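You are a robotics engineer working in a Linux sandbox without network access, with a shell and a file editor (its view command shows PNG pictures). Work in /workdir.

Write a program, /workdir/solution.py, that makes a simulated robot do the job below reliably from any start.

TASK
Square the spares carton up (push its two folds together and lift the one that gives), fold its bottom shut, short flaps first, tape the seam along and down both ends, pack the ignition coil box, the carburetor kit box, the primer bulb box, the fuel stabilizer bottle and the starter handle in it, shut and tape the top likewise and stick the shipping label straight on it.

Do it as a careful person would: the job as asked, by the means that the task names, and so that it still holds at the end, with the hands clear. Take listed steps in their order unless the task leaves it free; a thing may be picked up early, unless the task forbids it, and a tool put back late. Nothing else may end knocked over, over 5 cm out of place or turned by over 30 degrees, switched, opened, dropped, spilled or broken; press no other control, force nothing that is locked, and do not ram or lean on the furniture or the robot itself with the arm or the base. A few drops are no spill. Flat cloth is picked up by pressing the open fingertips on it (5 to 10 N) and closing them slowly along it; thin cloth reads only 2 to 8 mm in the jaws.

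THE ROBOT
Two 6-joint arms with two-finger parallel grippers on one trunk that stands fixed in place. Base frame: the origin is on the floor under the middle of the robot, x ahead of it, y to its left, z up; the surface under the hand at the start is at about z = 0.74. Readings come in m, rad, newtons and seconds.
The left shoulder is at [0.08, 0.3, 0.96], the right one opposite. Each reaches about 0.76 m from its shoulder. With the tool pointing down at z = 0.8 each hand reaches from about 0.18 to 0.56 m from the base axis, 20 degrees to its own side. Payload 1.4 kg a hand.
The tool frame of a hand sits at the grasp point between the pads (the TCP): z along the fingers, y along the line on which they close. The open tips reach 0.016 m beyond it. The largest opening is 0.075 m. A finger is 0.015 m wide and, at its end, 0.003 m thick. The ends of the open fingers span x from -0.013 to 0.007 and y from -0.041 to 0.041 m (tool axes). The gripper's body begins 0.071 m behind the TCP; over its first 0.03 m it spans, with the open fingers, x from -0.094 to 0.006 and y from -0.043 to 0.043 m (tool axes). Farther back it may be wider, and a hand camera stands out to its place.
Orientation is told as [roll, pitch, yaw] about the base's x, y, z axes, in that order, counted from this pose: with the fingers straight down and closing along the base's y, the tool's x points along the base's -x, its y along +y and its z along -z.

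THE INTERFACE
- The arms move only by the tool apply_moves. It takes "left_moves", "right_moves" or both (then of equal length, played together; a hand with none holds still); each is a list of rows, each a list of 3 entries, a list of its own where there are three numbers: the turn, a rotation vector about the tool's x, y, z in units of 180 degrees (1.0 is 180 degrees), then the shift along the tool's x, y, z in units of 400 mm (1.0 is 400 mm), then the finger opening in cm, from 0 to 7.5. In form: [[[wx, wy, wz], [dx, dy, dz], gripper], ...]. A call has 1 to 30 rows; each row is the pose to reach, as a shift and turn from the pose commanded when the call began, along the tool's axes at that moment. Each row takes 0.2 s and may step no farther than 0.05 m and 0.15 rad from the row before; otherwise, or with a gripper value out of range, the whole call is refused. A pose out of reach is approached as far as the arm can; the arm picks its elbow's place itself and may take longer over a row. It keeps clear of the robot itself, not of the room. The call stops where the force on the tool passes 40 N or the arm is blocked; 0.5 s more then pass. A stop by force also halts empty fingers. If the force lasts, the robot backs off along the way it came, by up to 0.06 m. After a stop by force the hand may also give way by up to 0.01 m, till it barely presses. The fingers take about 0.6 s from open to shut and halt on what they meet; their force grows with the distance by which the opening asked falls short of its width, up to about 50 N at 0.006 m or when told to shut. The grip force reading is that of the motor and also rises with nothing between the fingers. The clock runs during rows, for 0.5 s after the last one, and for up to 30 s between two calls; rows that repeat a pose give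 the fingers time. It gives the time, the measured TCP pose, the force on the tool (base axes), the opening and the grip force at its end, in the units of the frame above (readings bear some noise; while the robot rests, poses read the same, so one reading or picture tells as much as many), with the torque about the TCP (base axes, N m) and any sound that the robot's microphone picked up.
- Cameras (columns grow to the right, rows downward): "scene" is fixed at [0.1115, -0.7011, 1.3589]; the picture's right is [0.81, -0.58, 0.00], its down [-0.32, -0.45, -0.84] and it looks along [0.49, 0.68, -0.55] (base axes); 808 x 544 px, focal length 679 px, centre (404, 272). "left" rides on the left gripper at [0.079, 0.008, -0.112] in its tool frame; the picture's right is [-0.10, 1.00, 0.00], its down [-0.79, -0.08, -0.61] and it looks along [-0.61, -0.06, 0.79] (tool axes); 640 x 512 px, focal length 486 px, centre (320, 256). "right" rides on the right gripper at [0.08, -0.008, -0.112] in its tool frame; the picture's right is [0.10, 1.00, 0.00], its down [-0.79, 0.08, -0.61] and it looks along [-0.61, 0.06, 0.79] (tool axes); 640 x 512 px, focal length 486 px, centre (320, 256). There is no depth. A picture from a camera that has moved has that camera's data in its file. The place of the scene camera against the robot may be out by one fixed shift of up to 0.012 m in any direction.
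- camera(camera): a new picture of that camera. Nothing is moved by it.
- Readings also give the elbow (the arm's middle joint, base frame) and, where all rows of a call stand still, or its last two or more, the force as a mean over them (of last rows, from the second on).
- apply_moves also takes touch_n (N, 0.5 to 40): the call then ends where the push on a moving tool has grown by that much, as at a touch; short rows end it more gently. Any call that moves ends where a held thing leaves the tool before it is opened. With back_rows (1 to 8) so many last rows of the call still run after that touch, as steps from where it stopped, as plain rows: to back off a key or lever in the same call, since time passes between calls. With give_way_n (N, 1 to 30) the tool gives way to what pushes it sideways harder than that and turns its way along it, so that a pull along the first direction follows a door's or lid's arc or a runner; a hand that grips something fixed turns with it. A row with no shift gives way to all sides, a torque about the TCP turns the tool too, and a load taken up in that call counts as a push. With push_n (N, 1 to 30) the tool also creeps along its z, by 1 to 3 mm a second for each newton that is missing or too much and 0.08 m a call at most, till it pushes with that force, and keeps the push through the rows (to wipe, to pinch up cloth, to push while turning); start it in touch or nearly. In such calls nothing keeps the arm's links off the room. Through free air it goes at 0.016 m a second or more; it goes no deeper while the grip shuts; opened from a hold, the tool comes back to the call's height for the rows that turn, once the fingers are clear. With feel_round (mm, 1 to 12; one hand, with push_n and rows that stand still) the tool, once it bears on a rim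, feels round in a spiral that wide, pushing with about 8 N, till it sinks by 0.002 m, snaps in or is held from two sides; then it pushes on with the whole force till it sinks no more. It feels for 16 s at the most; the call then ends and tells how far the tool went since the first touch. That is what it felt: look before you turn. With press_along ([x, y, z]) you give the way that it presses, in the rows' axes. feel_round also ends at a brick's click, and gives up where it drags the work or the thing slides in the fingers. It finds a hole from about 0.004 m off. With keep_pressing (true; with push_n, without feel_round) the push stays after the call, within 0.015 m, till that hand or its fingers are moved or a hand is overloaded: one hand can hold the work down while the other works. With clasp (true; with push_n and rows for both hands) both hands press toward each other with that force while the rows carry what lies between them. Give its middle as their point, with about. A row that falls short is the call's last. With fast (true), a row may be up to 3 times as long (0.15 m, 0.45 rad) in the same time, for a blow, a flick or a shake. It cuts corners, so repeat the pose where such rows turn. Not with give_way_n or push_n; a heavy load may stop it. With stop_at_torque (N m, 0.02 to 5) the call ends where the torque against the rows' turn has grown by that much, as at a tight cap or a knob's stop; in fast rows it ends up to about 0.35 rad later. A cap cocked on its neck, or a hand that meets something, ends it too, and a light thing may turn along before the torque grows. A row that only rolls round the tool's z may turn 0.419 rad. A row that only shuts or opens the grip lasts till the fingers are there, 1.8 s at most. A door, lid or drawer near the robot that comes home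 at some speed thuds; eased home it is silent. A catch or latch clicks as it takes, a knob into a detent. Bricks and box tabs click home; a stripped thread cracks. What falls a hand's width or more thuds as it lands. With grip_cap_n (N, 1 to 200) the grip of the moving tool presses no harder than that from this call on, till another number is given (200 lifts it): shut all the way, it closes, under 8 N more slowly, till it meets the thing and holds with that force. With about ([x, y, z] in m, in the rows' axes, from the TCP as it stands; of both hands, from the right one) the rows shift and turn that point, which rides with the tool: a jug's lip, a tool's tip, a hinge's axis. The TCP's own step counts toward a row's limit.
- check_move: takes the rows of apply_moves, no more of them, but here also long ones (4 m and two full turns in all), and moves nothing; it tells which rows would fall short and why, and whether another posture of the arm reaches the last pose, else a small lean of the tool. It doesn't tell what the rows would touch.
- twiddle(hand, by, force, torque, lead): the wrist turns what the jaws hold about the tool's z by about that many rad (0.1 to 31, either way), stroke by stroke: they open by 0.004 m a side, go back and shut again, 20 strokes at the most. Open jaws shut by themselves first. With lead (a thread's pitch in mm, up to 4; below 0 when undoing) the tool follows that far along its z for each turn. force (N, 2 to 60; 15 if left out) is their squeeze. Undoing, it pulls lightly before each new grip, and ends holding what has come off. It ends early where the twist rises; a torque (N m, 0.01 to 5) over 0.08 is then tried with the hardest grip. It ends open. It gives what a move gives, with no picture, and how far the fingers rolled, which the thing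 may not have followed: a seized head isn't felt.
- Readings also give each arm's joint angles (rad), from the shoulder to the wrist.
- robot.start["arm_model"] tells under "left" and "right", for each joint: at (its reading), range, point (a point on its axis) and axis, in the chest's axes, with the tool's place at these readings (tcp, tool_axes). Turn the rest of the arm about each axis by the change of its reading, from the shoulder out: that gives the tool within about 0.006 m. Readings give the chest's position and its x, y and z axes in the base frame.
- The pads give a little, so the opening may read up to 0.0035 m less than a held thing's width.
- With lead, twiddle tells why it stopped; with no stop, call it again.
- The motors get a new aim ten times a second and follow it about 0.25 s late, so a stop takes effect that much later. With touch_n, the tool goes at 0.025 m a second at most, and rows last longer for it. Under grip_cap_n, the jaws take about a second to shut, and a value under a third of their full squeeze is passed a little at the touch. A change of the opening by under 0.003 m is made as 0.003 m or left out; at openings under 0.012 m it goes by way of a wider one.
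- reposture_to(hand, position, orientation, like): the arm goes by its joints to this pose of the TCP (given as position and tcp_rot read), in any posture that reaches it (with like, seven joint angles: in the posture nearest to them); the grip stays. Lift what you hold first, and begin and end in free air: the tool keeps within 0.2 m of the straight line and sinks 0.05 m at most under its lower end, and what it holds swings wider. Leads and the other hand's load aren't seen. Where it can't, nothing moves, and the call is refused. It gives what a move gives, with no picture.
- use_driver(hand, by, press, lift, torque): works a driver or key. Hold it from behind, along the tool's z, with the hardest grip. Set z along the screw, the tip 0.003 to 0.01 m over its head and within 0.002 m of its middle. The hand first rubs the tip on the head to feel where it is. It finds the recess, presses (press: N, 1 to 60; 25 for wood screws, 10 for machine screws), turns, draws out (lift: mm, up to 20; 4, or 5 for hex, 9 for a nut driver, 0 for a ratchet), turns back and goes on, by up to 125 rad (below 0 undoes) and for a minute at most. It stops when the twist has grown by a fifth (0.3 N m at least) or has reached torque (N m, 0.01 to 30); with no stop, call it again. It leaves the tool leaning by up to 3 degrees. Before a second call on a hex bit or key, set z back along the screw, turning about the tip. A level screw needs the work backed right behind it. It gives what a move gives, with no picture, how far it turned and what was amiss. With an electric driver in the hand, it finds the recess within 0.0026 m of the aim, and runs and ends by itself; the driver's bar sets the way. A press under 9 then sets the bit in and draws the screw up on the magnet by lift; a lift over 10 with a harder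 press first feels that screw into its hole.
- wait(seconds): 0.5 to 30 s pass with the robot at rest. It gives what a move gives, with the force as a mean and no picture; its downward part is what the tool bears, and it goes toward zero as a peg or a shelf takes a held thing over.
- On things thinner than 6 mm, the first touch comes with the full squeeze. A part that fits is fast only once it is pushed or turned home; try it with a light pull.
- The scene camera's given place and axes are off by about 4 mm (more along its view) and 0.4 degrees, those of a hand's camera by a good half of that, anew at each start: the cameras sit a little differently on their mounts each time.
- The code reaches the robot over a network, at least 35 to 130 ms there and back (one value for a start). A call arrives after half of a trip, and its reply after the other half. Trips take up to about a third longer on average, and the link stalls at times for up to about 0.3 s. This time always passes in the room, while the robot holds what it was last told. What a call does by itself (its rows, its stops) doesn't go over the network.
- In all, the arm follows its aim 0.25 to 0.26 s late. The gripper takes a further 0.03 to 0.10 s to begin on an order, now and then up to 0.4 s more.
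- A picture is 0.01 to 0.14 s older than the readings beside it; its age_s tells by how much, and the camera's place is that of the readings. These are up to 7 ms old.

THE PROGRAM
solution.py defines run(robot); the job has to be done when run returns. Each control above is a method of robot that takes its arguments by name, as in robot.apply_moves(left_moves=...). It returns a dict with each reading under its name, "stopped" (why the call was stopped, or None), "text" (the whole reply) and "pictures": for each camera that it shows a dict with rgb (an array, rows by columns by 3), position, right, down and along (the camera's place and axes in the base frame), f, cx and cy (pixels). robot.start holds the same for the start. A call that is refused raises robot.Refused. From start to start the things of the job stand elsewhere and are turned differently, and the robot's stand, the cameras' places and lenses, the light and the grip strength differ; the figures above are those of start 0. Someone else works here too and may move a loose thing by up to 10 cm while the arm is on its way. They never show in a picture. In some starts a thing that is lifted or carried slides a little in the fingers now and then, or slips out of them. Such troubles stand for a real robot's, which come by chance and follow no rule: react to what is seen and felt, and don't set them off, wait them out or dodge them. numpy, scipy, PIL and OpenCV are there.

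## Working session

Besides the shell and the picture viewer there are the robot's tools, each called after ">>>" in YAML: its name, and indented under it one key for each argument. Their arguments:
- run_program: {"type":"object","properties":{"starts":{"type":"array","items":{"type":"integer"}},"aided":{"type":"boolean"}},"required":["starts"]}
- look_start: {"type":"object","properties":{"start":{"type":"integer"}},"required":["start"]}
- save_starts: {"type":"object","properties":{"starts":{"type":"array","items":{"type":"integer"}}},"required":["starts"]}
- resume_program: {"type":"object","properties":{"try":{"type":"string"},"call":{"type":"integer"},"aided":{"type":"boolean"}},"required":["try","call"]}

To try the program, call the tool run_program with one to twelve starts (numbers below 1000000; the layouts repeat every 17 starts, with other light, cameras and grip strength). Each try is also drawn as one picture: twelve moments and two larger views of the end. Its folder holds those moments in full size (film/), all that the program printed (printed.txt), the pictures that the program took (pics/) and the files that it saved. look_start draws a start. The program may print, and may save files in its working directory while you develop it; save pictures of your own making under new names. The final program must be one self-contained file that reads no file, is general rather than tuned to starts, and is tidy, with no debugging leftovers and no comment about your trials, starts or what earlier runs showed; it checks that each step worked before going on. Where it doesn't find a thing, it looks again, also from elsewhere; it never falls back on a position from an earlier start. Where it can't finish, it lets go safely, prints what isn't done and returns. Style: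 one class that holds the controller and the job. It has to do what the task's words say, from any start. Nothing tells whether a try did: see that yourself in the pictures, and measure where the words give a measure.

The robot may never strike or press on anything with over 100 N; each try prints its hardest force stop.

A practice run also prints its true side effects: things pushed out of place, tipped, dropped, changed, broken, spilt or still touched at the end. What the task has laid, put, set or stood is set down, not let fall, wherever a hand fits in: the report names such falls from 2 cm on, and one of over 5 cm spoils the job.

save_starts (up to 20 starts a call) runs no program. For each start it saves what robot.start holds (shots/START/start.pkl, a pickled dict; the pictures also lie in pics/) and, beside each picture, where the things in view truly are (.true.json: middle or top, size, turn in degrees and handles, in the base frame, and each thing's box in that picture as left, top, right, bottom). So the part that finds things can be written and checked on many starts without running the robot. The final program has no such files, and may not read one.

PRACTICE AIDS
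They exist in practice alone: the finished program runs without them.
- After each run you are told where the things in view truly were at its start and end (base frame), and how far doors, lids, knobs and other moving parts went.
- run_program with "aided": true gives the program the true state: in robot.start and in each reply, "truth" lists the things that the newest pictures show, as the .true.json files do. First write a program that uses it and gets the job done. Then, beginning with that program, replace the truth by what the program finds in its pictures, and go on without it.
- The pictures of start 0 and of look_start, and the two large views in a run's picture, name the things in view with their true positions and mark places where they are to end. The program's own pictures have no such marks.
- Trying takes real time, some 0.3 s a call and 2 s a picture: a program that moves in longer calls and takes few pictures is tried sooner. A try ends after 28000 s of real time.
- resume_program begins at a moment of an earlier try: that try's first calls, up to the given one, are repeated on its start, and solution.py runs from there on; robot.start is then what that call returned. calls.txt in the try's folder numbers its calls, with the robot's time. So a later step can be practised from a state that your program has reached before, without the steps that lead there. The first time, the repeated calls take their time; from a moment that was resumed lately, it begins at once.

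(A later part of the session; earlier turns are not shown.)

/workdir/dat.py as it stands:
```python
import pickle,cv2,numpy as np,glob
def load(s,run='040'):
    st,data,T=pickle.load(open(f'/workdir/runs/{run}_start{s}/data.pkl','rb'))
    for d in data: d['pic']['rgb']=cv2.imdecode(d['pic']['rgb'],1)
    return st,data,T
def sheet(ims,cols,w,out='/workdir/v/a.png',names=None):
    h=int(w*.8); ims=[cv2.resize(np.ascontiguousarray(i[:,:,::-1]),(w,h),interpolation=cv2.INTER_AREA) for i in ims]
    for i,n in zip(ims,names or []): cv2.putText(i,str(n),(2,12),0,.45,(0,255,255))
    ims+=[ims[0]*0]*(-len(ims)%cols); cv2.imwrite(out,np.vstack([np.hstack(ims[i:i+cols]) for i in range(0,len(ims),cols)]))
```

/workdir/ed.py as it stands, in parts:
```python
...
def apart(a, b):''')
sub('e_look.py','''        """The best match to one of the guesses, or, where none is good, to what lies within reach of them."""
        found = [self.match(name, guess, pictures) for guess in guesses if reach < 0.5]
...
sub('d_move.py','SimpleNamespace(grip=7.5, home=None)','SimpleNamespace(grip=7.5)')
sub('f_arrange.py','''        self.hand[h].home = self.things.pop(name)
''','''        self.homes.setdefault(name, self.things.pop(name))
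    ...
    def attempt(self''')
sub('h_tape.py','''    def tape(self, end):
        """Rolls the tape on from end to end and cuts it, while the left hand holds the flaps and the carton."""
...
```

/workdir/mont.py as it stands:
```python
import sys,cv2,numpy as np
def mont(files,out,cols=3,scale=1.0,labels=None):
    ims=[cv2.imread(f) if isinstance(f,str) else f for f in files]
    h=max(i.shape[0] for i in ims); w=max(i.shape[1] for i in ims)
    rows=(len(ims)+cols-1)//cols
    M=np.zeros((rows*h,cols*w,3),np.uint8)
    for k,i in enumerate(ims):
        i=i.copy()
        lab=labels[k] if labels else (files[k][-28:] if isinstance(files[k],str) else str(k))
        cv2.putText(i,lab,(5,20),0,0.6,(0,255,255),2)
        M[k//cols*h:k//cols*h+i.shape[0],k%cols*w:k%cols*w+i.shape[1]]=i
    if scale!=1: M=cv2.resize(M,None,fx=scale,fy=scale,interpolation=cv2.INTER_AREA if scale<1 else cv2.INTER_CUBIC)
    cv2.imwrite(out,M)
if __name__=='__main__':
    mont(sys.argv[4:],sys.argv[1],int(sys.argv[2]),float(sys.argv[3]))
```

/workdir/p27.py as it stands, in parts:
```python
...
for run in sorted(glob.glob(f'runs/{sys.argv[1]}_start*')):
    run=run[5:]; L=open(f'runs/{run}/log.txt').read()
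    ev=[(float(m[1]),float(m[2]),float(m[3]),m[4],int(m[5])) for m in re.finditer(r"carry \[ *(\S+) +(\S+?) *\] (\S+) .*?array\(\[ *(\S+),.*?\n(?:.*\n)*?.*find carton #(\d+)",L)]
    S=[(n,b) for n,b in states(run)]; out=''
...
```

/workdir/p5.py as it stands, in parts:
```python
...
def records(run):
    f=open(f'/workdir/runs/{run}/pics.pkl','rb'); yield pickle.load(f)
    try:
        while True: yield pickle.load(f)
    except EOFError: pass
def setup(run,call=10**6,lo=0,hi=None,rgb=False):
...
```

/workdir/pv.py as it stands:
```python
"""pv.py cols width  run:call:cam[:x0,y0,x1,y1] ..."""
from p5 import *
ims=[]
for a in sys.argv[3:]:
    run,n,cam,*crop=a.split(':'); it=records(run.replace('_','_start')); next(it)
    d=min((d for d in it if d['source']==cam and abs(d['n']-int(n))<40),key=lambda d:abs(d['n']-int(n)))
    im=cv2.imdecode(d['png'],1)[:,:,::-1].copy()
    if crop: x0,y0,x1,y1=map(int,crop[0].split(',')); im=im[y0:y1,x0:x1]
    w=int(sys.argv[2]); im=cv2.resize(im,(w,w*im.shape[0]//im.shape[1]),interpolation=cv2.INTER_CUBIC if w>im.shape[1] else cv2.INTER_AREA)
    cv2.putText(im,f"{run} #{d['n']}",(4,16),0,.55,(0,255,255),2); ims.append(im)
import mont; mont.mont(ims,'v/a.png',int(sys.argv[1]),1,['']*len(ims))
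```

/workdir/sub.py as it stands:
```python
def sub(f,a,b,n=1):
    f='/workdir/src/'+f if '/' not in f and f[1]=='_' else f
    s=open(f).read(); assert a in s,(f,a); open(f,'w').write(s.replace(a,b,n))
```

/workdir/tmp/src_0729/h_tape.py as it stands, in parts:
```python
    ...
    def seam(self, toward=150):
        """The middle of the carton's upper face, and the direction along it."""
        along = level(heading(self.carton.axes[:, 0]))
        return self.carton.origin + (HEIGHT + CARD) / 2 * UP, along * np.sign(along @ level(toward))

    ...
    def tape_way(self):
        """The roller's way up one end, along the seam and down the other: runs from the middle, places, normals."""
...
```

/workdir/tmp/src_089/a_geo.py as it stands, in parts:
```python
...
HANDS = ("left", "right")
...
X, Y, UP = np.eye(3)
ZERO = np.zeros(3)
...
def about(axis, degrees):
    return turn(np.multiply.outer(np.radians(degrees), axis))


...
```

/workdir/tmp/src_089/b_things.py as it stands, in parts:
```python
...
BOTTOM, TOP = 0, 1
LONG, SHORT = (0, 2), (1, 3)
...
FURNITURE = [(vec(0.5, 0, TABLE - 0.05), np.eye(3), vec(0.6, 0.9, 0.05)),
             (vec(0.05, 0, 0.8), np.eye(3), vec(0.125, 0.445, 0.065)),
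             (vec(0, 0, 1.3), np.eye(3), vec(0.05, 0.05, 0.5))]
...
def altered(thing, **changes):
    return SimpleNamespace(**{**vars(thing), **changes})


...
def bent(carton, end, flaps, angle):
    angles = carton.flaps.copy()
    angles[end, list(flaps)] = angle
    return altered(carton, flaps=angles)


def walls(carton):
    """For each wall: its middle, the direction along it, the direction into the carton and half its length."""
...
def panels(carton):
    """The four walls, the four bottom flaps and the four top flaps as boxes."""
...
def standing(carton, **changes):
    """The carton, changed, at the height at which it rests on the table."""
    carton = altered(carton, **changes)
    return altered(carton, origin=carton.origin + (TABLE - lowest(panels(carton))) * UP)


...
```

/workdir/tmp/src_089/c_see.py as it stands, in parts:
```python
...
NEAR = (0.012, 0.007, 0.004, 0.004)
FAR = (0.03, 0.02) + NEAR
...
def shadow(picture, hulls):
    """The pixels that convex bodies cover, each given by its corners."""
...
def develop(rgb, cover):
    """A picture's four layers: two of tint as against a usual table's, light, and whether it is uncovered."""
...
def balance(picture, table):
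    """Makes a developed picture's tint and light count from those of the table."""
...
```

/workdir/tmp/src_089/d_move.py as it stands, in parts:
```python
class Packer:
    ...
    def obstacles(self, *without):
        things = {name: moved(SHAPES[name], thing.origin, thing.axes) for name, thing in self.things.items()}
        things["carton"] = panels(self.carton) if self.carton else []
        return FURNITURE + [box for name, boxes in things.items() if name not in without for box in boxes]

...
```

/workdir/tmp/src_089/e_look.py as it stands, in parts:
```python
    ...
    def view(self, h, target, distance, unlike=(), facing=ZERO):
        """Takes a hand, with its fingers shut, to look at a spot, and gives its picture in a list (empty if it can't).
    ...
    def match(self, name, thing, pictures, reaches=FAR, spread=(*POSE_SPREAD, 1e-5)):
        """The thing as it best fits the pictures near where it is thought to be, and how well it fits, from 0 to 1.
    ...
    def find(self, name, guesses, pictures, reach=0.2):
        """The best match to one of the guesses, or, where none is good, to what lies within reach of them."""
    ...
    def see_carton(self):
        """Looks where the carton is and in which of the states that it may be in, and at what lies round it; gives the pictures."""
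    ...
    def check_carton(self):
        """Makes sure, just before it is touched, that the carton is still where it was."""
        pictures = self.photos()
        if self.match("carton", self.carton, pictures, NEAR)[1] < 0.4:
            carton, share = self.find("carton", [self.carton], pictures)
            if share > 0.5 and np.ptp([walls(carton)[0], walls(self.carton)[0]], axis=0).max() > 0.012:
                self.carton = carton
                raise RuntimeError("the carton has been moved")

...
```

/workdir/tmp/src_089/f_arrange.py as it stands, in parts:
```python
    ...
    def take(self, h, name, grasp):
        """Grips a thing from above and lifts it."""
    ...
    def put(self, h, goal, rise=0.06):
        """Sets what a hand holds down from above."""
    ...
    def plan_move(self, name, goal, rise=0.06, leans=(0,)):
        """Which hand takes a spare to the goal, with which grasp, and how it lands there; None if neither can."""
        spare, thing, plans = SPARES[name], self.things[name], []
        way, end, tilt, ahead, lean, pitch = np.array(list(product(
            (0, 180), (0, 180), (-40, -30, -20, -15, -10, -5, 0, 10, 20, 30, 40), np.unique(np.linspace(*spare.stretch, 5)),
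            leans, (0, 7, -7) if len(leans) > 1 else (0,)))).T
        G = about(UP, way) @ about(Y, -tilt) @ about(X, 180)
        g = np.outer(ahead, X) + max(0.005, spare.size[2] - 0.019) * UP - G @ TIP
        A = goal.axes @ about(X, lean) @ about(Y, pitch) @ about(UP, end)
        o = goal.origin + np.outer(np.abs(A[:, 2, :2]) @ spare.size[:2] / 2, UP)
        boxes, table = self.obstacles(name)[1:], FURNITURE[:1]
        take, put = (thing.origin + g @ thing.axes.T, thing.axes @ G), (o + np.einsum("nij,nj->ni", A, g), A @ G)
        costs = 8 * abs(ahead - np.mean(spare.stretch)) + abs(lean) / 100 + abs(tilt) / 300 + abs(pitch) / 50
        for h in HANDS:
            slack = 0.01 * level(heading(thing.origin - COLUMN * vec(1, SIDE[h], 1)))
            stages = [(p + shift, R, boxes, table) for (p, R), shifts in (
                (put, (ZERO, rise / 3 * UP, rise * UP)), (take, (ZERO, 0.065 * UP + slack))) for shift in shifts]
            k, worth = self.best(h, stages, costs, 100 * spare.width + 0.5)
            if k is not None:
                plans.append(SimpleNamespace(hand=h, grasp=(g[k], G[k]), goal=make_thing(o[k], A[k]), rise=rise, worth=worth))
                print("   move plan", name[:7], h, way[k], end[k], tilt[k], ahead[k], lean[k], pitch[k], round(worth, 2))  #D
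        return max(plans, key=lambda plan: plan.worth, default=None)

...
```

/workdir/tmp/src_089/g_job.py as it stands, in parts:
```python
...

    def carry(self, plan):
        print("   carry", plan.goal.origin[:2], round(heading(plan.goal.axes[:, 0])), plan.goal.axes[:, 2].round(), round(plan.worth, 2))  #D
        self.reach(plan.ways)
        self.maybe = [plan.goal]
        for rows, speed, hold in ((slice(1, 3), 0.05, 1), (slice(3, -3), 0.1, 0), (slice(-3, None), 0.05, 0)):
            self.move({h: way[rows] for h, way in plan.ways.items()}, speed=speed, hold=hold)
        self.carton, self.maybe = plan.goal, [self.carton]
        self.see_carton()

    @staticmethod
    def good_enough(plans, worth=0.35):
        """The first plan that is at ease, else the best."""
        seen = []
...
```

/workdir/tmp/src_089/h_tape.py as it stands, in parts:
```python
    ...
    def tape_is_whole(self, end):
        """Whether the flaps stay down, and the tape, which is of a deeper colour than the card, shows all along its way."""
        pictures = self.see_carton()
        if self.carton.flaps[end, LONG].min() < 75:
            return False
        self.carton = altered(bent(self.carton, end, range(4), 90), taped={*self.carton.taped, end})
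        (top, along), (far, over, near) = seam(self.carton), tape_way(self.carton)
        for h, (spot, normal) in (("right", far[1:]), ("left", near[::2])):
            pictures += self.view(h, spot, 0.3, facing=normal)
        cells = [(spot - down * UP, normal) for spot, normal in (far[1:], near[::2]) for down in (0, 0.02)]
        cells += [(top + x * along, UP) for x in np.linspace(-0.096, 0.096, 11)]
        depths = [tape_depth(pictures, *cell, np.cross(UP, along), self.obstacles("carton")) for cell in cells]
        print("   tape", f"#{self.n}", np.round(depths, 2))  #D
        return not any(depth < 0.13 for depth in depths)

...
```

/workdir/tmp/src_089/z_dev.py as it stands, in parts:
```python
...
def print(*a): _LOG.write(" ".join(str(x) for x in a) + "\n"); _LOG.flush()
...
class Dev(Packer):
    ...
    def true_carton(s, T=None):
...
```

```bash
cd /workdir && cat > p36.py <<'E'
"""check_carton statistics"""
from p5 import *
def states(run):
    f=open(f'runs/{run}/states.pkl','rb'); out=[]
    try:
        while True: out.append(pickle.load(f))
    except EOFError: return out
def pic(d,P):
    p=SimpleNamespace(**d); im=cv2.imdecode(p.png,1); hid=shadow(p,p.cover); hid[410:]|=p.source in HANDS; p.image=develop(im,hid); balance(p,P.tints[p.source]); return p
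def load(P,S,n):
    P.__dict__.update(pickle.loads([b for k,b in S if k<=n][-1]))
if __name__=='__main__':
  rows=[]
  for run in sys.argv[2:]:
    P,_=setup(run,100,lo=999); S=states(run); R=list(records(run))[1:]
    for a,b,c in zip(R,R[1:],R[2:]):
        if (a['source'],b['source'],c['source'])==('scene','left','right') and c['n']-a['n']==2 and a['n']<1300:
            load(P,S,a['n']); pics=[pic(d,P) for d in (a,b,c)]; T={**a['truth'],**b['truth'],**c['truth']}; t=P.true_carton(T)
            if t is None: continue
            out=[]
            dist=lambda u,v: np.abs((walls(u)[0]-walls(v)[0])[:,:2]).max()*1e3
            for reach in (NEAR,FAR):
                f,sh=P.match('carton',P.carton,pics,reach); out+=[dist(f,t),dist(f,P.carton),sh,f.seen]
            rows.append((run,a['n'],dist(P.carton,t),P.match('carton',P.carton,pics,())[1],*out,str(P.hand['left'].load or P.hand['right'].load)[:6],P.carton.skew))
  pickle.dump(rows,open(sys.argv[1],'wb'))
E
(python3 p36.py tmp/cc1.pkl 089_start{40,43,44,47,49,50} &  python3 p36.py tmp/cc2.pkl 089_start{51,53,56,58,66} 084_start33; wait); python3 - <<'E'
import pickle,numpy as np
R=pickle.load(open('/workdir/tmp/cc1.pkl','rb'))+pickle.load(open('/workdir/tmp/cc2.pkl','rb'))
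print(len(R))
for r in R:
    if r[2]>9 or r[5]>8 or r[9]>8: print(r[0][4:],r[1],'belief err %.0f sh0 %.2f | near err %.0f shift %.0f sh %.2f n %d | far err %.0f shift %.0f sh %.2f n %d'%r[2:12],r[12],round(r[13]))
E
```

```text
338
start40 153 belief err 6 sh0 0.61 | near err 6 shift 9 sh 0.76 n 72 | far err 5 shift 9 sh 0.76 n 72 None 89
start40 260 belief err 4 sh0 0.50 | near err 11 shift 9 sh 0.82 n 209 | far err 11 shift 9 sh 0.82 n 209 tape g 89
start40 695 belief err 4 sh0 0.88 | near err 16 shift 12 sh 0.78 n 219 | far err 16 shift 12 sh 0.77 n 218 tape g 89
start40 771 belief err 5 sh0 0.94 | near err 18 shift 14 sh 0.84 n 94 | far err 18 shift 14 sh 0.84 n 94 None 88
start43 488 belief err 17 sh0 0.16 | near err 2 shift 17 sh 0.72 n 134 | far err 2 shift 17 sh 0.70 n 137 igniti 90
start44 206 belief err 8 sh0 0.86 | near err 3 shift 9 sh 0.50 n 105 | far err 3 shift 8 sh 0.87 n 113 None 2
start44 357 belief err 5 sh0 0.44 | near err 12 shift 8 sh 0.88 n 240 | far err 12 shift 8 sh 0.88 n 240 None 91
start44 418 belief err 6 sh0 0.86 | near err 21 shift 15 sh 0.72 n 234 | far err 22 shift 16 sh 0.72 n 233 tape g 87
start44 508 belief err 11 sh0 0.78 | near err 10 shift 2 sh 0.79 n 91 | far err 9 shift 2 sh 0.79 n 91 None 88
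start44 739 belief err 9 sh0 0.77 | near err 5 shift 4 sh 0.90 n 166 | far err 5 shift 4 sh 0.89 n 169 None 88
start44 758 belief err 9 sh0 0.48 | near err 15 shift 13 sh 0.59 n 94 | far err 15 shift 13 sh 0.59 n 94 None 89
start44 800 belief err 6 sh0 0.68 | near err 22 shift 15 sh 0.68 n 217 | far err 22 shift 15 sh 0.67 n 217 tape g 87
start44 862 belief err 10 sh0 0.46 | near err 17 shift 11 sh 0.45 n 123 | far err 17 shift 11 sh 0.45 n 123 None 87
start47 232 belief err 3 sh0 0.58 | near err 13 shift 10 sh 0.66 n 125 | far err 13 shift 10 sh 0.66 n 125 None 89
start47 356 belief err 5 sh0 0.79 | near err 8 shift 11 sh 0.85 n 229 | far err 8 shift 11 sh 0.85 n 229 tape g 88
start47 568 belief err 5 sh0 0.44 | near err 21 shift 16 sh 0.56 n 54 | far err 10 shift 7 sh 0.48 n 56 igniti 89
start47 691 belief err 4 sh0 0.70 | near err 25 shift 20 sh 0.86 n 69 | far err 25 shift 21 sh 0.91 n 64 starte 88
start47 756 belief err 5 sh0 0.39 | near err 8 shift 8 sh 0.39 n 59 | far err 14 shift 10 sh 0.61 n 56 None 89
start47 804 belief err 5 sh0 0.76 | near err 7 shift 9 sh 0.79 n 231 | far err 7 shift 10 sh 0.79 n 231 tape g 88
start49 330 belief err 6 sh0 0.75 | near err 31 shift 34 sh 0.87 n 133 | far err 31 shift 34 sh 0.87 n 132 None 87
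start50 164 belief err 4 sh0 0.86 | near err 11 shift 8 sh 0.88 n 136 | far err 10 shift 7 sh 0.85 n 136 None 90
start50 291 belief err 4 sh0 0.69 | near err 14 shift 18 sh 0.85 n 233 | far err 14 shift 18 sh 0.85 n 235 tape g 91
start50 369 belief err 5 sh0 0.34 | near err 3 shift 8 sh 0.58 n 116 | far err 3 shift 8 sh 0.58 n 117 None 91
start50 774 belief err 4 sh0 0.86 | near err 7 shift 11 sh 0.75 n 221 | far err 7 shift 11 sh 0.75 n 222 tape g 91
start51 159 belief err 15 sh0 0.99 | near err 15 shift 1 sh 0.98 n 170 | far err 15 shift 1 sh 0.98 n 170 None 2
start51 176 belief err 14 sh0 0.83 | near err 14 shift 3 sh 1.00 n 154 | far err 14 shift 2 sh 1.00 n 154 None 2
start51 209 belief err 15 sh0 0.79 | near err 15 shift 2 sh 0.79 n 142 | far err 15 shift 2 sh 0.79 n 142 None 89
start51 222 belief err 15 sh0 0.85 | near err 15 shift 1 sh 0.86 n 101 | far err 16 shift 2 sh 0.85 n 101 None 90
start51 235 belief err 14 sh0 0.74 | near err 16 shift 4 sh 0.85 n 209 | far err 16 shift 4 sh 0.85 n 213 None 88
start51 255 belief err 14 sh0 0.83 | near err 15 shift 4 sh 0.93 n 276 | far err 15 shift 4 sh 0.93 n 277 None 88
start51 274 belief err 14 sh0 0.78 | near err 15 shift 2 sh 0.77 n 122 | far err 15 shift 2 sh 0.77 n 122 None 88
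start51 287 belief err 13 sh0 0.83 | near err 16 shift 3 sh 0.80 n 246 | far err 16 shift 3 sh 0.79 n 246 None 91
start51 318 belief err 13 sh0 0.83 | near err 34 shift 23 sh 0.90 n 226 | far err 34 shift 22 sh 0.92 n 226 tape g 89
start51 384 belief err 13 sh0 0.40 | near err 15 shift 6 sh 0.71 n 158 | far err 15 shift 6 sh 0.71 n 158 None 89
start51 397 belief err 15 sh0 0.76 | near err 15 shift 2 sh 0.78 n 143 | far err 15 shift 2 sh 0.79 n 143 None 90
start51 410 belief err 13 sh0 0.66 | near err 19 shift 6 sh 0.77 n 108 | far err 19 shift 6 sh 0.76 n 110 None 90
start51 423 belief err 12 sh0 0.70 | near err 14 shift 3 sh 0.91 n 169 | far err 14 shift 2 sh 0.91 n 170 None 90
start51 458 belief err 15 sh0 0.60 | near err 14 shift 1 sh 0.76 n 97 | far err 14 shift 1 sh 0.76 n 98 carbur 90
start51 496 belief err 14 sh0 0.74 | near err 14 shift 3 sh 0.78 n 82 | far err 14 shift 3 sh 0.78 n 83 fuel s 89
start51 602 belief err 13 sh0 0.76 | near err 13 shift 2 sh 0.75 n 113 | far err 13 shift 2 sh 0.75 n 114 igniti 89
start51 638 belief err 14 sh0 0.76 | near err 15 shift 4 sh 0.82 n 100 | far err 15 shift 4 sh 0.85 n 101 primer 89
start51 671 belief err 13 sh0 0.86 | near err 15 shift 3 sh 0.90 n 126 | far err 15 shift 3 sh 0.90 n 126 starte 89
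start51 696 belief err 12 sh0 0.67 | near err 16 shift 4 sh 0.89 n 237 | far err 16 shift 4 sh 0.89 n 237 None 89
start51 716 belief err 14 sh0 0.80 | near err 15 shift 3 sh 0.88 n 230 | far err 15 shift 3 sh 0.88 n 230 None 89
start51 735 belief err 13 sh0 0.58 | near err 15 shift 3 sh 0.60 n 126 | far err 16 shift 4 sh 0.63 n 123 None 90
start51 748 belief err 14 sh0 0.59 | near err 16 shift 11 sh 0.66 n 102 | far err 16 shift 11 sh 0.65 n 102 None 89
start51 761 belief err 14 sh0 0.93 | near err 15 shift 2 sh 0.94 n 203 | far err 15 shift 2 sh 0.95 n 204 None 89
start51 790 belief err 13 sh0 0.90 | near err 16 shift 3 sh 0.90 n 212 | far err 16 shift 3 sh 0.90 n 211 tape g 89
start51 851 belief err 15 sh0 0.49 | near err 21 shift 10 sh 0.93 n 102 | far err 21 shift 10 sh 0.93 n 102 None 89
start51 864 belief err 14 sh0 0.78 | near err 21 shift 8 sh 0.77 n 148 | far err 20 shift 7 sh 0.78 n 148 None 88
start51 893 belief err 13 sh0 0.95 | near err 16 shift 4 sh 0.97 n 87 | far err 16 shift 4 sh 0.97 n 87 label 89
start53 208 belief err 7 sh0 0.52 | near err 22 shift 23 sh 0.59 n 157 | far err 21 shift 23 sh 0.58 n 159 None 89
start53 234 belief err 4 sh0 0.62 | near err 10 shift 6 sh 0.76 n 170 | far err 12 shift 8 sh 0.70 n 204 None 90
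start53 321 belief err 5 sh0 0.52 | near err 25 shift 20 sh 0.81 n 203 | far err 24 shift 20 sh 0.81 n 201 tape g 88
start53 713 belief err 7 sh0 0.88 | near err 15 shift 8 sh 0.91 n 210 | far err 15 shift 9 sh 0.91 n 211 None 88
start53 733 belief err 7 sh0 0.49 | near err 13 shift 9 sh 0.55 n 88 | far err 13 shift 9 sh 0.54 n 87 None 88
start53 779 belief err 6 sh0 0.82 | near err 23 shift 17 sh 0.66 n 206 | far err 23 shift 17 sh 0.66 n 208 tape g 87
start53 840 belief err 8 sh0 0.44 | near err 13 shift 9 sh 0.56 n 113 | far err 13 shift 9 sh 0.56 n 113 None 87
start56 138 belief err 17 sh0 0.54 | near err 19 shift 14 sh 1.00 n 148 | far err 19 shift 14 sh 1.00 n 148 None 2
start56 155 belief err 17 sh0 0.71 | near err 10 shift 6 sh 0.90 n 111 | far err 12 shift 7 sh 0.90 n 111 None 3
start56 176 belief err 17 sh0 0.86 | near err 15 shift 2 sh 1.00 n 110 | far err 15 shift 2 sh 1.00 n 110 None 2
start56 209 belief err 15 sh0 0.94 | near err 17 shift 5 sh 1.00 n 97 | far err 17 shift 5 sh 1.00 n 98 None 87
start56 222 belief err 16 sh0 0.73 | near err 19 shift 3 sh 0.81 n 107 | far err 19 shift 3 sh 0.81 n 107 None 87
start56 235 belief err 14 sh0 0.84 | near err 21 shift 7 sh 0.95 n 80 | far err 21 shift 7 sh 0.97 n 79 None 90
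start56 248 belief err 13 sh0 0.55 | near err 17 shift 4 sh 0.84 n 203 | far err 17 shift 4 sh 0.84 n 202 None 87
start56 268 belief err 16 sh0 0.79 | near err 16 shift 2 sh 0.93 n 217 | far err 15 shift 2 sh 0.92 n 215 None 88
start56 287 belief err 17 sh0 0.81 | near err 14 shift 9 sh 0.75 n 99 | far err 14 shift 8 sh 0.76 n 99 None 88
start56 300 belief err 16 sh0 0.73 | near err 17 shift 5 sh 0.85 n 188 | far err 17 shift 5 sh 0.85 n 188 None 90
start56 335 belief err 13 sh0 0.91 | near err 21 shift 8 sh 0.92 n 215 | far err 21 shift 8 sh 0.92 n 215 tape g 88
start56 398 belief err 17 sh0 0.70 | near err 13 shift 5 sh 0.89 n 133 | far err 13 shift 5 sh 0.89 n 133 None 88
start56 411 belief err 14 sh0 0.57 | near err 19 shift 4 sh 0.56 n 114 | far err 15 shift 1 sh 0.57 n 122 None 88
start56 424 belief err 17 sh0 0.77 | near err 18 shift 2 sh 0.75 n 71 | far err 18 shift 2 sh 0.75 n 71 None 87
start56 437 belief err 16 sh0 0.84 | near err 13 shift 3 sh 0.84 n 122 | far err 13 shift 3 sh 0.83 n 122 None 88
start56 473 belief err 16 sh0 0.61 | near err 17 shift 5 sh 0.68 n 53 | far err 18 shift 6 sh 0.68 n 53 carbur 87
start56 510 belief err 16 sh0 0.76 | near err 15 shift 2 sh 0.76 n 41 | far err 15 shift 2 sh 0.74 n 42 fuel s 88
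start56 557 belief err 16 sh0 0.54 | near err 15 shift 1 sh 0.65 n 68 | far err 15 shift 1 sh 0.67 n 67 igniti 88
start56 635 belief err 15 sh0 0.62 | near err 23 shift 9 sh 0.69 n 59 | far err 23 shift 9 sh 0.69 n 59 primer 88
start56 675 belief err 16 sh0 0.95 | near err 16 shift 1 sh 0.95 n 81 | far err 15 shift 2 sh 0.94 n 82 starte 87
start56 699 belief err 15 sh0 0.51 | near err 18 shift 4 sh 0.89 n 173 | far err 18 shift 4 sh 0.89 n 173 None 88
start56 721 belief err 16 sh0 0.86 | near err 19 shift 4 sh 0.91 n 221 | far err 18 shift 5 sh 0.91 n 218 None 88
start56 741 belief err 15 sh0 0.18 | near err 23 shift 10 sh 0.67 n 58 | far err 23 shift 10 sh 0.64 n 61 None 88
start56 754 belief err 13 sh0 0.57 | near err 20 shift 7 sh 0.82 n 188 | far err 20 shift 7 sh 0.82 n 188 None 88
start56 788 belief err 16 sh0 0.89 | near err 23 shift 8 sh 0.93 n 214 | far err 22 shift 6 sh 0.83 n 211 tape g 88
start56 856 belief err 18 sh0 0.42 | near err 20 shift 8 sh 0.45 n 121 | far err 19 shift 7 sh 0.44 n 123 None 88
start56 898 belief err 13 sh0 0.66 | near err 13 shift 0 sh 0.66 n 172 | far err 13 shift 1 sh 0.66 n 172 label 88
start58 229 belief err 1 sh0 0.56 | near err 8 shift 8 sh 0.82 n 186 | far err 8 shift 8 sh 0.83 n 183 None 91
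start58 654 belief err 3 sh0 0.69 | near err 9 shift 7 sh 0.76 n 206 | far err 17 shift 15 sh 0.73 n 206 None 88
start66 426 belief err 4 sh0 0.52 | near err 4 shift 8 sh 0.68 n 139 | far err 4 shift 8 sh 0.68 n 139 None 87
start66 439 belief err 2 sh0 0.43 | near err 7 shift 10 sh 0.81 n 201 | far err 8 shift 10 sh 0.81 n 200 None 89
start66 1050 belief err 2 sh0 0.59 | near err 13 shift 12 sh 0.73 n 143 | far err 12 shift 12 sh 0.73 n 143 starte 91
start66 1162 belief err 1 sh0 0.44 | near err 8 shift 9 sh 0.60 n 254 | far err 8 shift 9 sh 0.59 n 254 tape g 91
start33 252 belief err 7 sh0 0.86 | near err 9 shift 11 sh 0.89 n 224 | far err 9 shift 11 sh 0.88 n 224 tape g 90
start33 338 belief err 3 sh0 0.57 | near err 10 shift 9 sh 0.64 n 95 | far err 10 shift 9 sh 0.64 n 95 None 90
start33 640 belief err 6 sh0 0.33 | near err 8 shift 12 sh 0.59 n 100 | far err 8 shift 12 sh 0.59 n 99 None 90
start33 745 belief err 3 sh0 0.50 | near err 11 shift 12 sh 0.57 n 141 | far err 11 shift 12 sh 0.57 n 141 None 88
start33 774 belief err 4 sh0 0.48 | near err 6 shift 9 sh 0.69 n 84 | far err 6 shift 9 sh 0.68 n 84 label 89
```

```bash
cd /workdir && python3 - <<'E'
from sub import sub
sub('h_tape.py','''        """Whether the flaps stay down, and the tape, which is of a deeper colour than the card, shows all along its way."""
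        pictures = self.see_carton()
        if self.carton.flaps[end, LONG].min() < 75:
            return False
        self.carton = altered(bent(self.carton, end, range(4), 90), taped={*self.carton.taped, end})
        (top, along), (far, over, near) = seam(self.carton), tape_way(self.carton)
        for h, (spot, normal) in (("right", far[1:]), ("left", near[::2])):
            pictures += self.view(h, spot, 0.3, facing=normal)
        cells''','''        """Whether the flaps stay down, and the tape shows all along its way."""
        pictures = self.see_carton()
        if self.carton.flaps[end, LONG].min() < 75:
            return False
        self.carton = altered(bent(self.carton, end, range(4), 90), taped={*self.carton.taped, end})
        far, _, near = tape_way(self.carton)
        for h, (spot, normal) in (("right", far[1:]), ("left", near[::2])):
            pictures += self.view(h, spot, 0.3, facing=normal)
        return all(self.tape_shows(pictures))

    def tape_shows(self, pictures):
        """For each stretch of the upper end's seam that is in sight, whether it has the tape's deeper colour."""
        (top, along), (far, _, near) = seam(self.carton), tape_way(self.carton)
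        cells''')
sub('h_tape.py','''        return not any(depth < 0.13 for depth in depths)''','''        return [depth > 0.13 for depth in depths if not np.isnan(depth)]''')
sub('g_job.py','''        self.carton, self.maybe = plan.goal, [self.carton]
        self.see_carton()
''','''        self.carton, self.maybe = plan.goal, [self.carton]
        pictures = self.see_carton()
        if self.sealed == {BOTTOM} and self.carton.axes[2, 2] < -0.5 and np.mean(self.tape_shows(pictures) + [True]) < 0.3:
            self.carton = standing(self.carton, axes=self.carton.axes @ about(X, 180))
            self.see_carton()
''')
sub('g_job.py','''    def carry(self, plan):
''','''    def carry(self, plan):
        """Carries the carton and looks how it stands. Upside down it has the same outline as upright, but the tape shows."""
''')
sub('e_look.py','''        if self.match("carton", self.carton, pictures, NEAR)[1] < 0.4:''','''        if any(self.match("carton", self.carton, pictures, reaches)[1] < least for reaches, least in (((), 0.3), (NEAR, 0.4))):''')
sub('f_arrange.py','''            stages = [(p + shift, R, boxes, table) for (p, R), shifts in (
                (put, (ZERO, rise / 3 * UP, rise * UP)), (take, (ZERO, 0.065 * UP + slack))) for shift in shifts]''','''            stages = [(put[0] + height * UP, put[1], boxes, table) for height in (0, rise / 3, rise)]
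            stages += [(take[0] + shift, take[1], boxes + flaps, table) for shift in (ZERO, 0.065 * UP + slack)]''')
sub('f_arrange.py','''        boxes, table = self.obstacles(name)[1:], FURNITURE[:1]
        take,''','''        boxes, table = self.obstacles(name)[1:], FURNITURE[:1]
        flaps = [(centre, axes, half + 0.015) for centre, axes, half in panels(self.carton)[8:] if rise > 0.06]
        take,''')
E
cat > p37.py <<'E'
"""tape visibility after carries with the taped end believed up"""
from p36 import *
import re
for run in sys.argv[1:]:
    P,_=setup(run,100,lo=999); S=states(run); R=list(records(run))[1:]; L=open(f'runs/{run}/log.txt').read()
    a=L.find('MARK taping the bottom'); b=L.find('MARK standing'); out=[]
    for n in [int(x) for x in re.findall(r'find carton #(\d+)',L[a:b if b>0 else None])][:7]:
        k=[k for k,_ in S if k>n][0]; load(P,S,k-1) if 0 else P.__dict__.update(pickle.loads([b for k,b in S if k>=n][0]))
        if P.carton.axes[2,2]>-.5: continue
        pics=[pic(d,P) for d in R if n-5<=d['n']<=n]
        import io,contextlib
        pr=globals()['print']; import p5; p5.print=lambda *a:0
        sh=P.tape_shows(pics); p5.print=pr
        t=P.true_carton({k:v for d in R if n-5<=d['n']<=n for k,v in d['truth'].items()})
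        out.append('%d/%d(%s)'%(sum(sh),len(sh),t and round(t.axes[2,2])))
    print(run,*out)
E
python3 p37.py 089_start{40,43,44,46,47,49,50,51,53,56,58,66} 2>&1 | tail -14
```

```text
089_start40 10/13(-1)
089_start43 13/15(-1)
089_start44 9/11(-1)
089_start46 11/11(-1) 0/12(1) 0/6(1) 1/11(1) 1/11(1) 1/11(1) 0/13(1)
089_start47 13/13(-1)
089_start49 9/15(-1)
089_start50 13/13(-1)
089_start51 10/13(-1)
089_start53 12/14(-1)
089_start56 13/13(-1)
089_start58 10/11(-1)
089_start66 7/13(-1)
```

```bash
cd /workdir && awk '/MARK packing the primer/,0' runs/089_start49/log.txt | grep -v "^  #" | cut -c1-210 | head -70
```

```text
MARK packing the primer bulb box call 799 t 1288.5 cpu 120
   move plan starter right 180.0 0.0 -15.0 0.01 14.0 0.0 1.11
   approach starter 3 9 mm 0.0 deg -> 4 10 mm 0.6 deg dz 0 0.9 42 [np.float64(0.78), np.float64(0.75)]
   grip starter 0.0278 12.7
   held starter #811 [-0.0022 -0.0005  1.3885] 0.94
  STOP 812 ['heard: thud', 'stopped in row 6 (right hand): the held thing left the tool; the commanded pose is now the measured one']
Trouble: the starter handle has slipped out of the right hand
    at check_holds:772 < play:818 < play:2358 < travel:1020 < put:1361 #812
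== trouble #813 at [0.387 0.    0.79 ] x -91.0 z [-0. -0.  1.] skew 89 bot [? ? ? ?] top [? ? ? -45]
   find carton #821 -1 4 -0 mm 0.6 deg sk 89/89 0.80 341
   find starter #824 2 8 mm -176.1 deg 0.67 52 | 5 -14 mm 107.9 deg 0.54 52
   find starter #828 2 7 mm -174.5 deg 0.55 76 | 3 7 mm -177.5 deg 0.53 77
   find starter #831 1 8 mm -176.4 deg 0.57 124 | 1 8 mm -176.7 deg 0.55 124
   move plan starter right 180.0 0.0 -5.0 0.01 10.0 -7.0 0.68
   approach starter 1 8 mm -176.4 deg -> 7 9 mm 176.4 deg dz 6 0.6 52 [np.float64(0.19), np.float64(0.66)]
   find starter #837 -4 3 mm -158.0 deg 0.50 21 | 4 8 mm -176.5 deg 0.43 20
   find starter #841 3 9 mm -173.7 deg 0.61 44 | 3 9 mm -173.7 deg 0.61 44
   find starter #844 2 6 mm -170.1 deg 0.47 75 | -4 2 mm -154.7 deg 0.44 72
Trouble: the starter handle wasn't where it had been
    at approach:1316 < take:1337 < transfer:1409 < pack:2085 < attempt:2261 #844
== trouble #845 at [0.387 0.    0.79 ] x -90.8 z [0. 0. 1.] skew 89 bot [? 89 ? ?] top [? -48 ? -45]
   find carton #853 -1 3 -0 mm 0.7 deg sk 90/89 0.82 310
   approach starter 2 6 mm -170.1 deg -> 1 3 mm -178.3 deg dz 21 0.49 49 []
   find starter #859 -7 4 mm -159.1 deg 0.60 29 | -17 -17 mm 21.4 deg 0.60 30
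   find starter #863 2 10 mm -170.3 deg 0.52 48 | 7 10 mm 175.4 deg 0.50 58
   find starter #866 -11 -0 mm -18.7 deg 0.40 102 | -9 1 mm -152.6 deg 0.40 68
   find starter #870 2 9 mm -170.4 deg 0.43 115 | -13 -3 mm -138.8 deg 0.38 97
Trouble: the starter handle isn't to be seen
    at see:1302 < approach:1313 < take:1337 < transfer:1409 < topple:1530 #870
== trouble #871 at [0.387 0.    0.79 ] x -91.0 z [-0. -0.  1.] skew 89 bot [? ? ? ?] top [? ? ? -45]
   find carton #879 -0 5 -0 mm 0.0 deg sk 90/89 0.69 348
   approach starter 2 6 mm -170.1 deg -> 1 3 mm -178.3 deg dz 21 0.52 48 []
   find starter #885 8 9 mm 175.4 deg 0.47 28 | -8 0 mm -151.6 deg 0.37 26
   find starter #889 -14 -10 mm 8.2 deg 0.59 51 | -14 -10 mm 7.3 deg 0.53 51
   find starter #892 2 9 mm -171.3 deg 0.42 90 | 0 7 mm -173.8 deg 0.41 87
   find starter #897 2 9 mm -171.6 deg 0.37 110 | 12 10 mm 162.4 deg 0.36 126
Trouble: the starter handle isn't to be seen
    at see:1302 < approach:1313 < take:1337 < transfer:1409 < topple:1530 #897
== trouble #898 at [0.387 0.    0.79 ] x -90.8 z [-0. -0.  1.] skew 89 bot [? 89 90 ?] top [1 -48 0 ?]
   find carton #906 1 6 -0 mm 0.7 deg sk 90/89 0.77 301
   find leaflet #906 5 7 mm 0.6 deg 0.54 81 | 4 6 mm 0.6 deg 0.52 79
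   approach starter 2 6 mm -170.1 deg -> 3 3 mm -178.2 deg dz 19 0.49 49 []
   find starter #912 6 10 mm 174.6 deg 0.45 42 | 6 9 mm 176.1 deg 0.45 40
   find starter #916 -19 35 mm -136.3 deg 0.58 36 | 8 12 mm 176.2 deg 0.53 60
   find starter #919 3 10 mm -171.3 deg 0.40 89 | 8 12 mm 174.7 deg 0.36 97
   find starter #923 2 8 mm -167.4 deg 0.41 116 | 3 9 mm -171.5 deg 0.41 119
Trouble: the starter handle isn't to be seen
    at see:1302 < approach:1313 < take:1337 < transfer:1409 < topple:1530 #923
== trouble #924 at [0.387 0.    0.79 ] x -91.0 z [-0. -0.  1.] skew 89 bot [? ? ? ?] top [? ? ? -45]
   find carton #932 0 3 -0 mm 0.6 deg sk 90/89 0.87 332
   find leaflet #932 7 4 mm 2.2 deg 0.50 92 | 9 7 mm 2.1 deg 0.50 94
   approach starter 2 6 mm -170.1 deg -> -2 2 mm -173.2 deg dz 21 0.49 41 []
   find starter #939 -16 -11 mm 0.5 deg 0.80 35 | -1 2 mm 173.6 deg 0.67 36
Trouble: the starter handle wasn't where it had been
    at approach:1316 < take:1337 < transfer:1409 < topple:1530 < bring:1551 #939
== trouble #940 at [0.387 0.    0.79 ] x -91.0 z [-0. -0.  1.] skew 89 bot [? ? ? ?] top [? ? ? -45]
   find carton #948 -1 6 -0 mm 0.1 deg sk 89/89 0.91 331
   find leaflet #948 -1 2 mm 0.3 deg 0.63 104 | -1 2 mm 0.3 deg 0.62 104
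   approach starter -16 -11 mm 0.5 deg -> -15 -11 mm 1.0 deg dz 20 0.52 67 []
   find starter #955 5 16 mm 153.8 deg 0.43 23 | 6 -194 mm -22.0 deg 0.40 20
   find starter #958 0 3 mm -172.9 deg 0.63 35 | -7 -4 mm -19.8 deg 0.55 40
   find starter #962 -2 2 mm -168.5 deg 0.58 64 | -9 -13 mm 88.8 deg 0.54 61
Trouble: the starter handle wasn't where it had been
    at approach:1316 < take:1337 < transfer:1409 < topple:1530 < bring:1551 #962
== trouble #963 at [ 0.387 -0.     0.79 ] x -90.8 z [0. 0. 1.] skew 89 bot [? ? ? ?] top [? -48 ? -45]
Not done: packing the starter handle, folding the top's short flaps, folding the top's long flaps, taping the top, labelling the carton, checking the label
== end #969 at [0.387 0.    0.79 ] x -90.8 z [0. 0. 1.] skew 89 bot [? ? ? ?] top [? -48 ? -45]
```

```bash
cd /workdir && python3 - <<'E'
from p5 import *
for d in list(records('089_start49'))[1:]:
    if 800<d['n']<870: print(d['n'],d['source'],d['truth'].get('starter handle'))
E
python3 pv.py 3 600 089_49:823:right:120,40,520,360 089_49:827:right:120,40,520,360 089_49:830:right:120,40,520,360 089_49:834:right:120,40,520,360 089_49:843:right:120,40,520,360 089_49:831:scene
```

```text
803 right {'name': 'starter handle', 'centre': [0.078, -0.718, 0.75], 'size': [0.078, 0.044, 0.02], 'yaw': 3.0, 'tilt': 0, 'foot_top_z': [0.74, 0.76]}
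811 right {'name': 'starter handle', 'centre': [0.079, -0.714, 0.803], 'size': [0.078, 0.044, 0.02], 'yaw': 3.0, 'tilt': 2, 'foot_top_z': [0.792, 0.814]}
818 left {'name': 'starter handle', 'centre': [0.168, -0.558, 0.76], 'size': [0.078, 0.044, 0.02], 'yaw': -49.0, 'tilt': 140, 'foot_top_z': [0.727, 0.794]}
820 right {'name': 'starter handle', 'centre': [0.168, -0.558, 0.76], 'size': [0.078, 0.044, 0.02], 'yaw': -49.0, 'tilt': 140, 'foot_top_z': [0.727, 0.794]}
821 scene {'name': 'starter handle', 'centre': [0.168, -0.558, 0.76], 'size': [0.078, 0.044, 0.02], 'yaw': -49.0, 'tilt': 140, 'foot_top_z': [0.727, 0.794]}
823 right {'name': 'starter handle', 'centre': [0.168, -0.558, 0.76], 'size': [0.078, 0.044, 0.02], 'yaw': -49.0, 'tilt': 140, 'foot_top_z': [0.727, 0.794]}
824 scene {'name': 'starter handle', 'centre': [0.168, -0.558, 0.76], 'size': [0.078, 0.044, 0.02], 'yaw': -49.0, 'tilt': 140, 'foot_top_z': [0.727, 0.794]}
827 right {'name': 'starter handle', 'centre': [0.168, -0.558, 0.76], 'size': [0.078, 0.044, 0.02], 'yaw': -49.0, 'tilt': 140, 'foot_top_z': [0.727, 0.794]}
828 scene {'name': 'starter handle', 'centre': [0.168, -0.558, 0.76], 'size': [0.078, 0.044, 0.02], 'yaw': -49.0, 'tilt': 140, 'foot_top_z': [0.727, 0.794]}
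830 right {'name': 'starter handle', 'centre': [0.168, -0.558, 0.76], 'size': [0.078, 0.044, 0.02], 'yaw': -49.0, 'tilt': 140, 'foot_top_z': [0.727, 0.794]}
831 scene {'name': 'starter handle', 'centre': [0.168, -0.558, 0.76], 'size': [0.078, 0.044, 0.02], 'yaw': -49.0, 'tilt': 140, 'foot_top_z': [0.727, 0.794]}
834 right {'name': 'starter handle', 'centre': [0.168, -0.558, 0.76], 'size': [0.078, 0.044, 0.02], 'yaw': -49.0, 'tilt': 140, 'foot_top_z': [0.727, 0.794]}
836 right {'name': 'starter handle', 'centre': [0.168, -0.558, 0.76], 'size': [0.078, 0.044, 0.02], 'yaw': -49.0, 'tilt': 140, 'foot_top_z': [0.727, 0.794]}
837 scene {'name': 'starter handle', 'centre': [0.168, -0.558, 0.76], 'size': [0.078, 0.044, 0.02], 'yaw': -49.0, 'tilt': 140, 'foot_top_z': [0.727, 0.794]}
840 right {'name': 'starter handle', 'centre': [0.168, -0.558, 0.76], 'size': [0.078, 0.044, 0.02], 'yaw': -49.0, 'tilt': 140, 'foot_top_z': [0.727, 0.794]}
841 scene {'name': 'starter handle', 'centre': [0.168, -0.558, 0.76], 'size': [0.078, 0.044, 0.02], 'yaw': -49.0, 'tilt': 140, 'foot_top_z': [0.727, 0.794]}
843 right {'name': 'starter handle', 'centre': [0.168, -0.558, 0.76], 'size': [0.078, 0.044, 0.02], 'yaw': -49.0, 'tilt': 140, 'foot_top_z': [0.727, 0.794]}
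844 scene {'name': 'starter handle', 'centre': [0.168, -0.558, 0.76], 'size': [0.078, 0.044, 0.02], 'yaw': -49.0, 'tilt': 140, 'foot_top_z': [0.727, 0.794]}
850 left {'name': 'starter handle', 'centre': [0.168, -0.558, 0.76], 'size': [0.078, 0.044, 0.02], 'yaw': -49.0, 'tilt': 140, 'foot_top_z': [0.727, 0.794]}
852 right {'name': 'starter handle', 'centre': [0.168, -0.558, 0.76], 'size': [0.078, 0.044, 0.02], 'yaw': -49.0, 'tilt': 140, 'foot_top_z': [0.727, 0.794]}
853 scene {'name': 'starter handle', 'centre': [0.168, -0.558, 0.76], 'size': [0.078, 0.044, 0.02], 'yaw': -49.0, 'tilt': 140, 'foot_top_z': [0.727, 0.794]}
856 right {'name': 'starter handle', 'centre': [0.168, -0.558, 0.76], 'size': [0.078, 0.044, 0.02], 'yaw': -49.0, 'tilt': 140, 'foot_top_z': [0.727, 0.794]}
858 right {'name': 'starter handle', 'centre': [0.168, -0.558, 0.76], 'size': [0.078, 0.044, 0.02], 'yaw': -49.0, 'tilt': 140, 'foot_top_z': [0.727, 0.794]}
859 scene {'name': 'starter handle', 'centre': [0.168, -0.558, 0.76], 'size': [0.078, 0.044, 0.02], 'yaw': -49.0, 'tilt': 140, 'foot_top_z': [0.727, 0.794]}
862 right {'name': 'starter handle', 'centre': [0.168, -0.558, 0.76], 'size': [0.078, 0.044, 0.02], 'yaw': -49.0, 'tilt': 140, 'foot_top_z': [0.727, 0.794]}
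863 scene {'name': 'starter handle', 'centre': [0.168, -0.558, 0.76], 'size': [0.078, 0.044, 0.02], 'yaw': -49.0, 'tilt': 140, 'foot_top_z': [0.727, 0.794]}
865 right {'name': 'starter handle', 'centre': [0.168, -0.558, 0.76], 'size': [0.078, 0.044, 0.02], 'yaw': -49.0, 'tilt': 140, 'foot_top_z': [0.727, 0.794]}
866 scene {'name': 'starter handle', 'centre': [0.168, -0.558, 0.76], 'size': [0.078, 0.044, 0.02], 'yaw': -49.0, 'tilt': 140, 'foot_top_z': [0.727, 0.794]}
869 right {'name': 'starter handle', 'centre': [0.168, -0.558, 0.76], 'size': [0.078, 0.044, 0.02], 'yaw': -49.0, 'tilt': 140, 'foot_top_z': [0.727, 0.794]}
```

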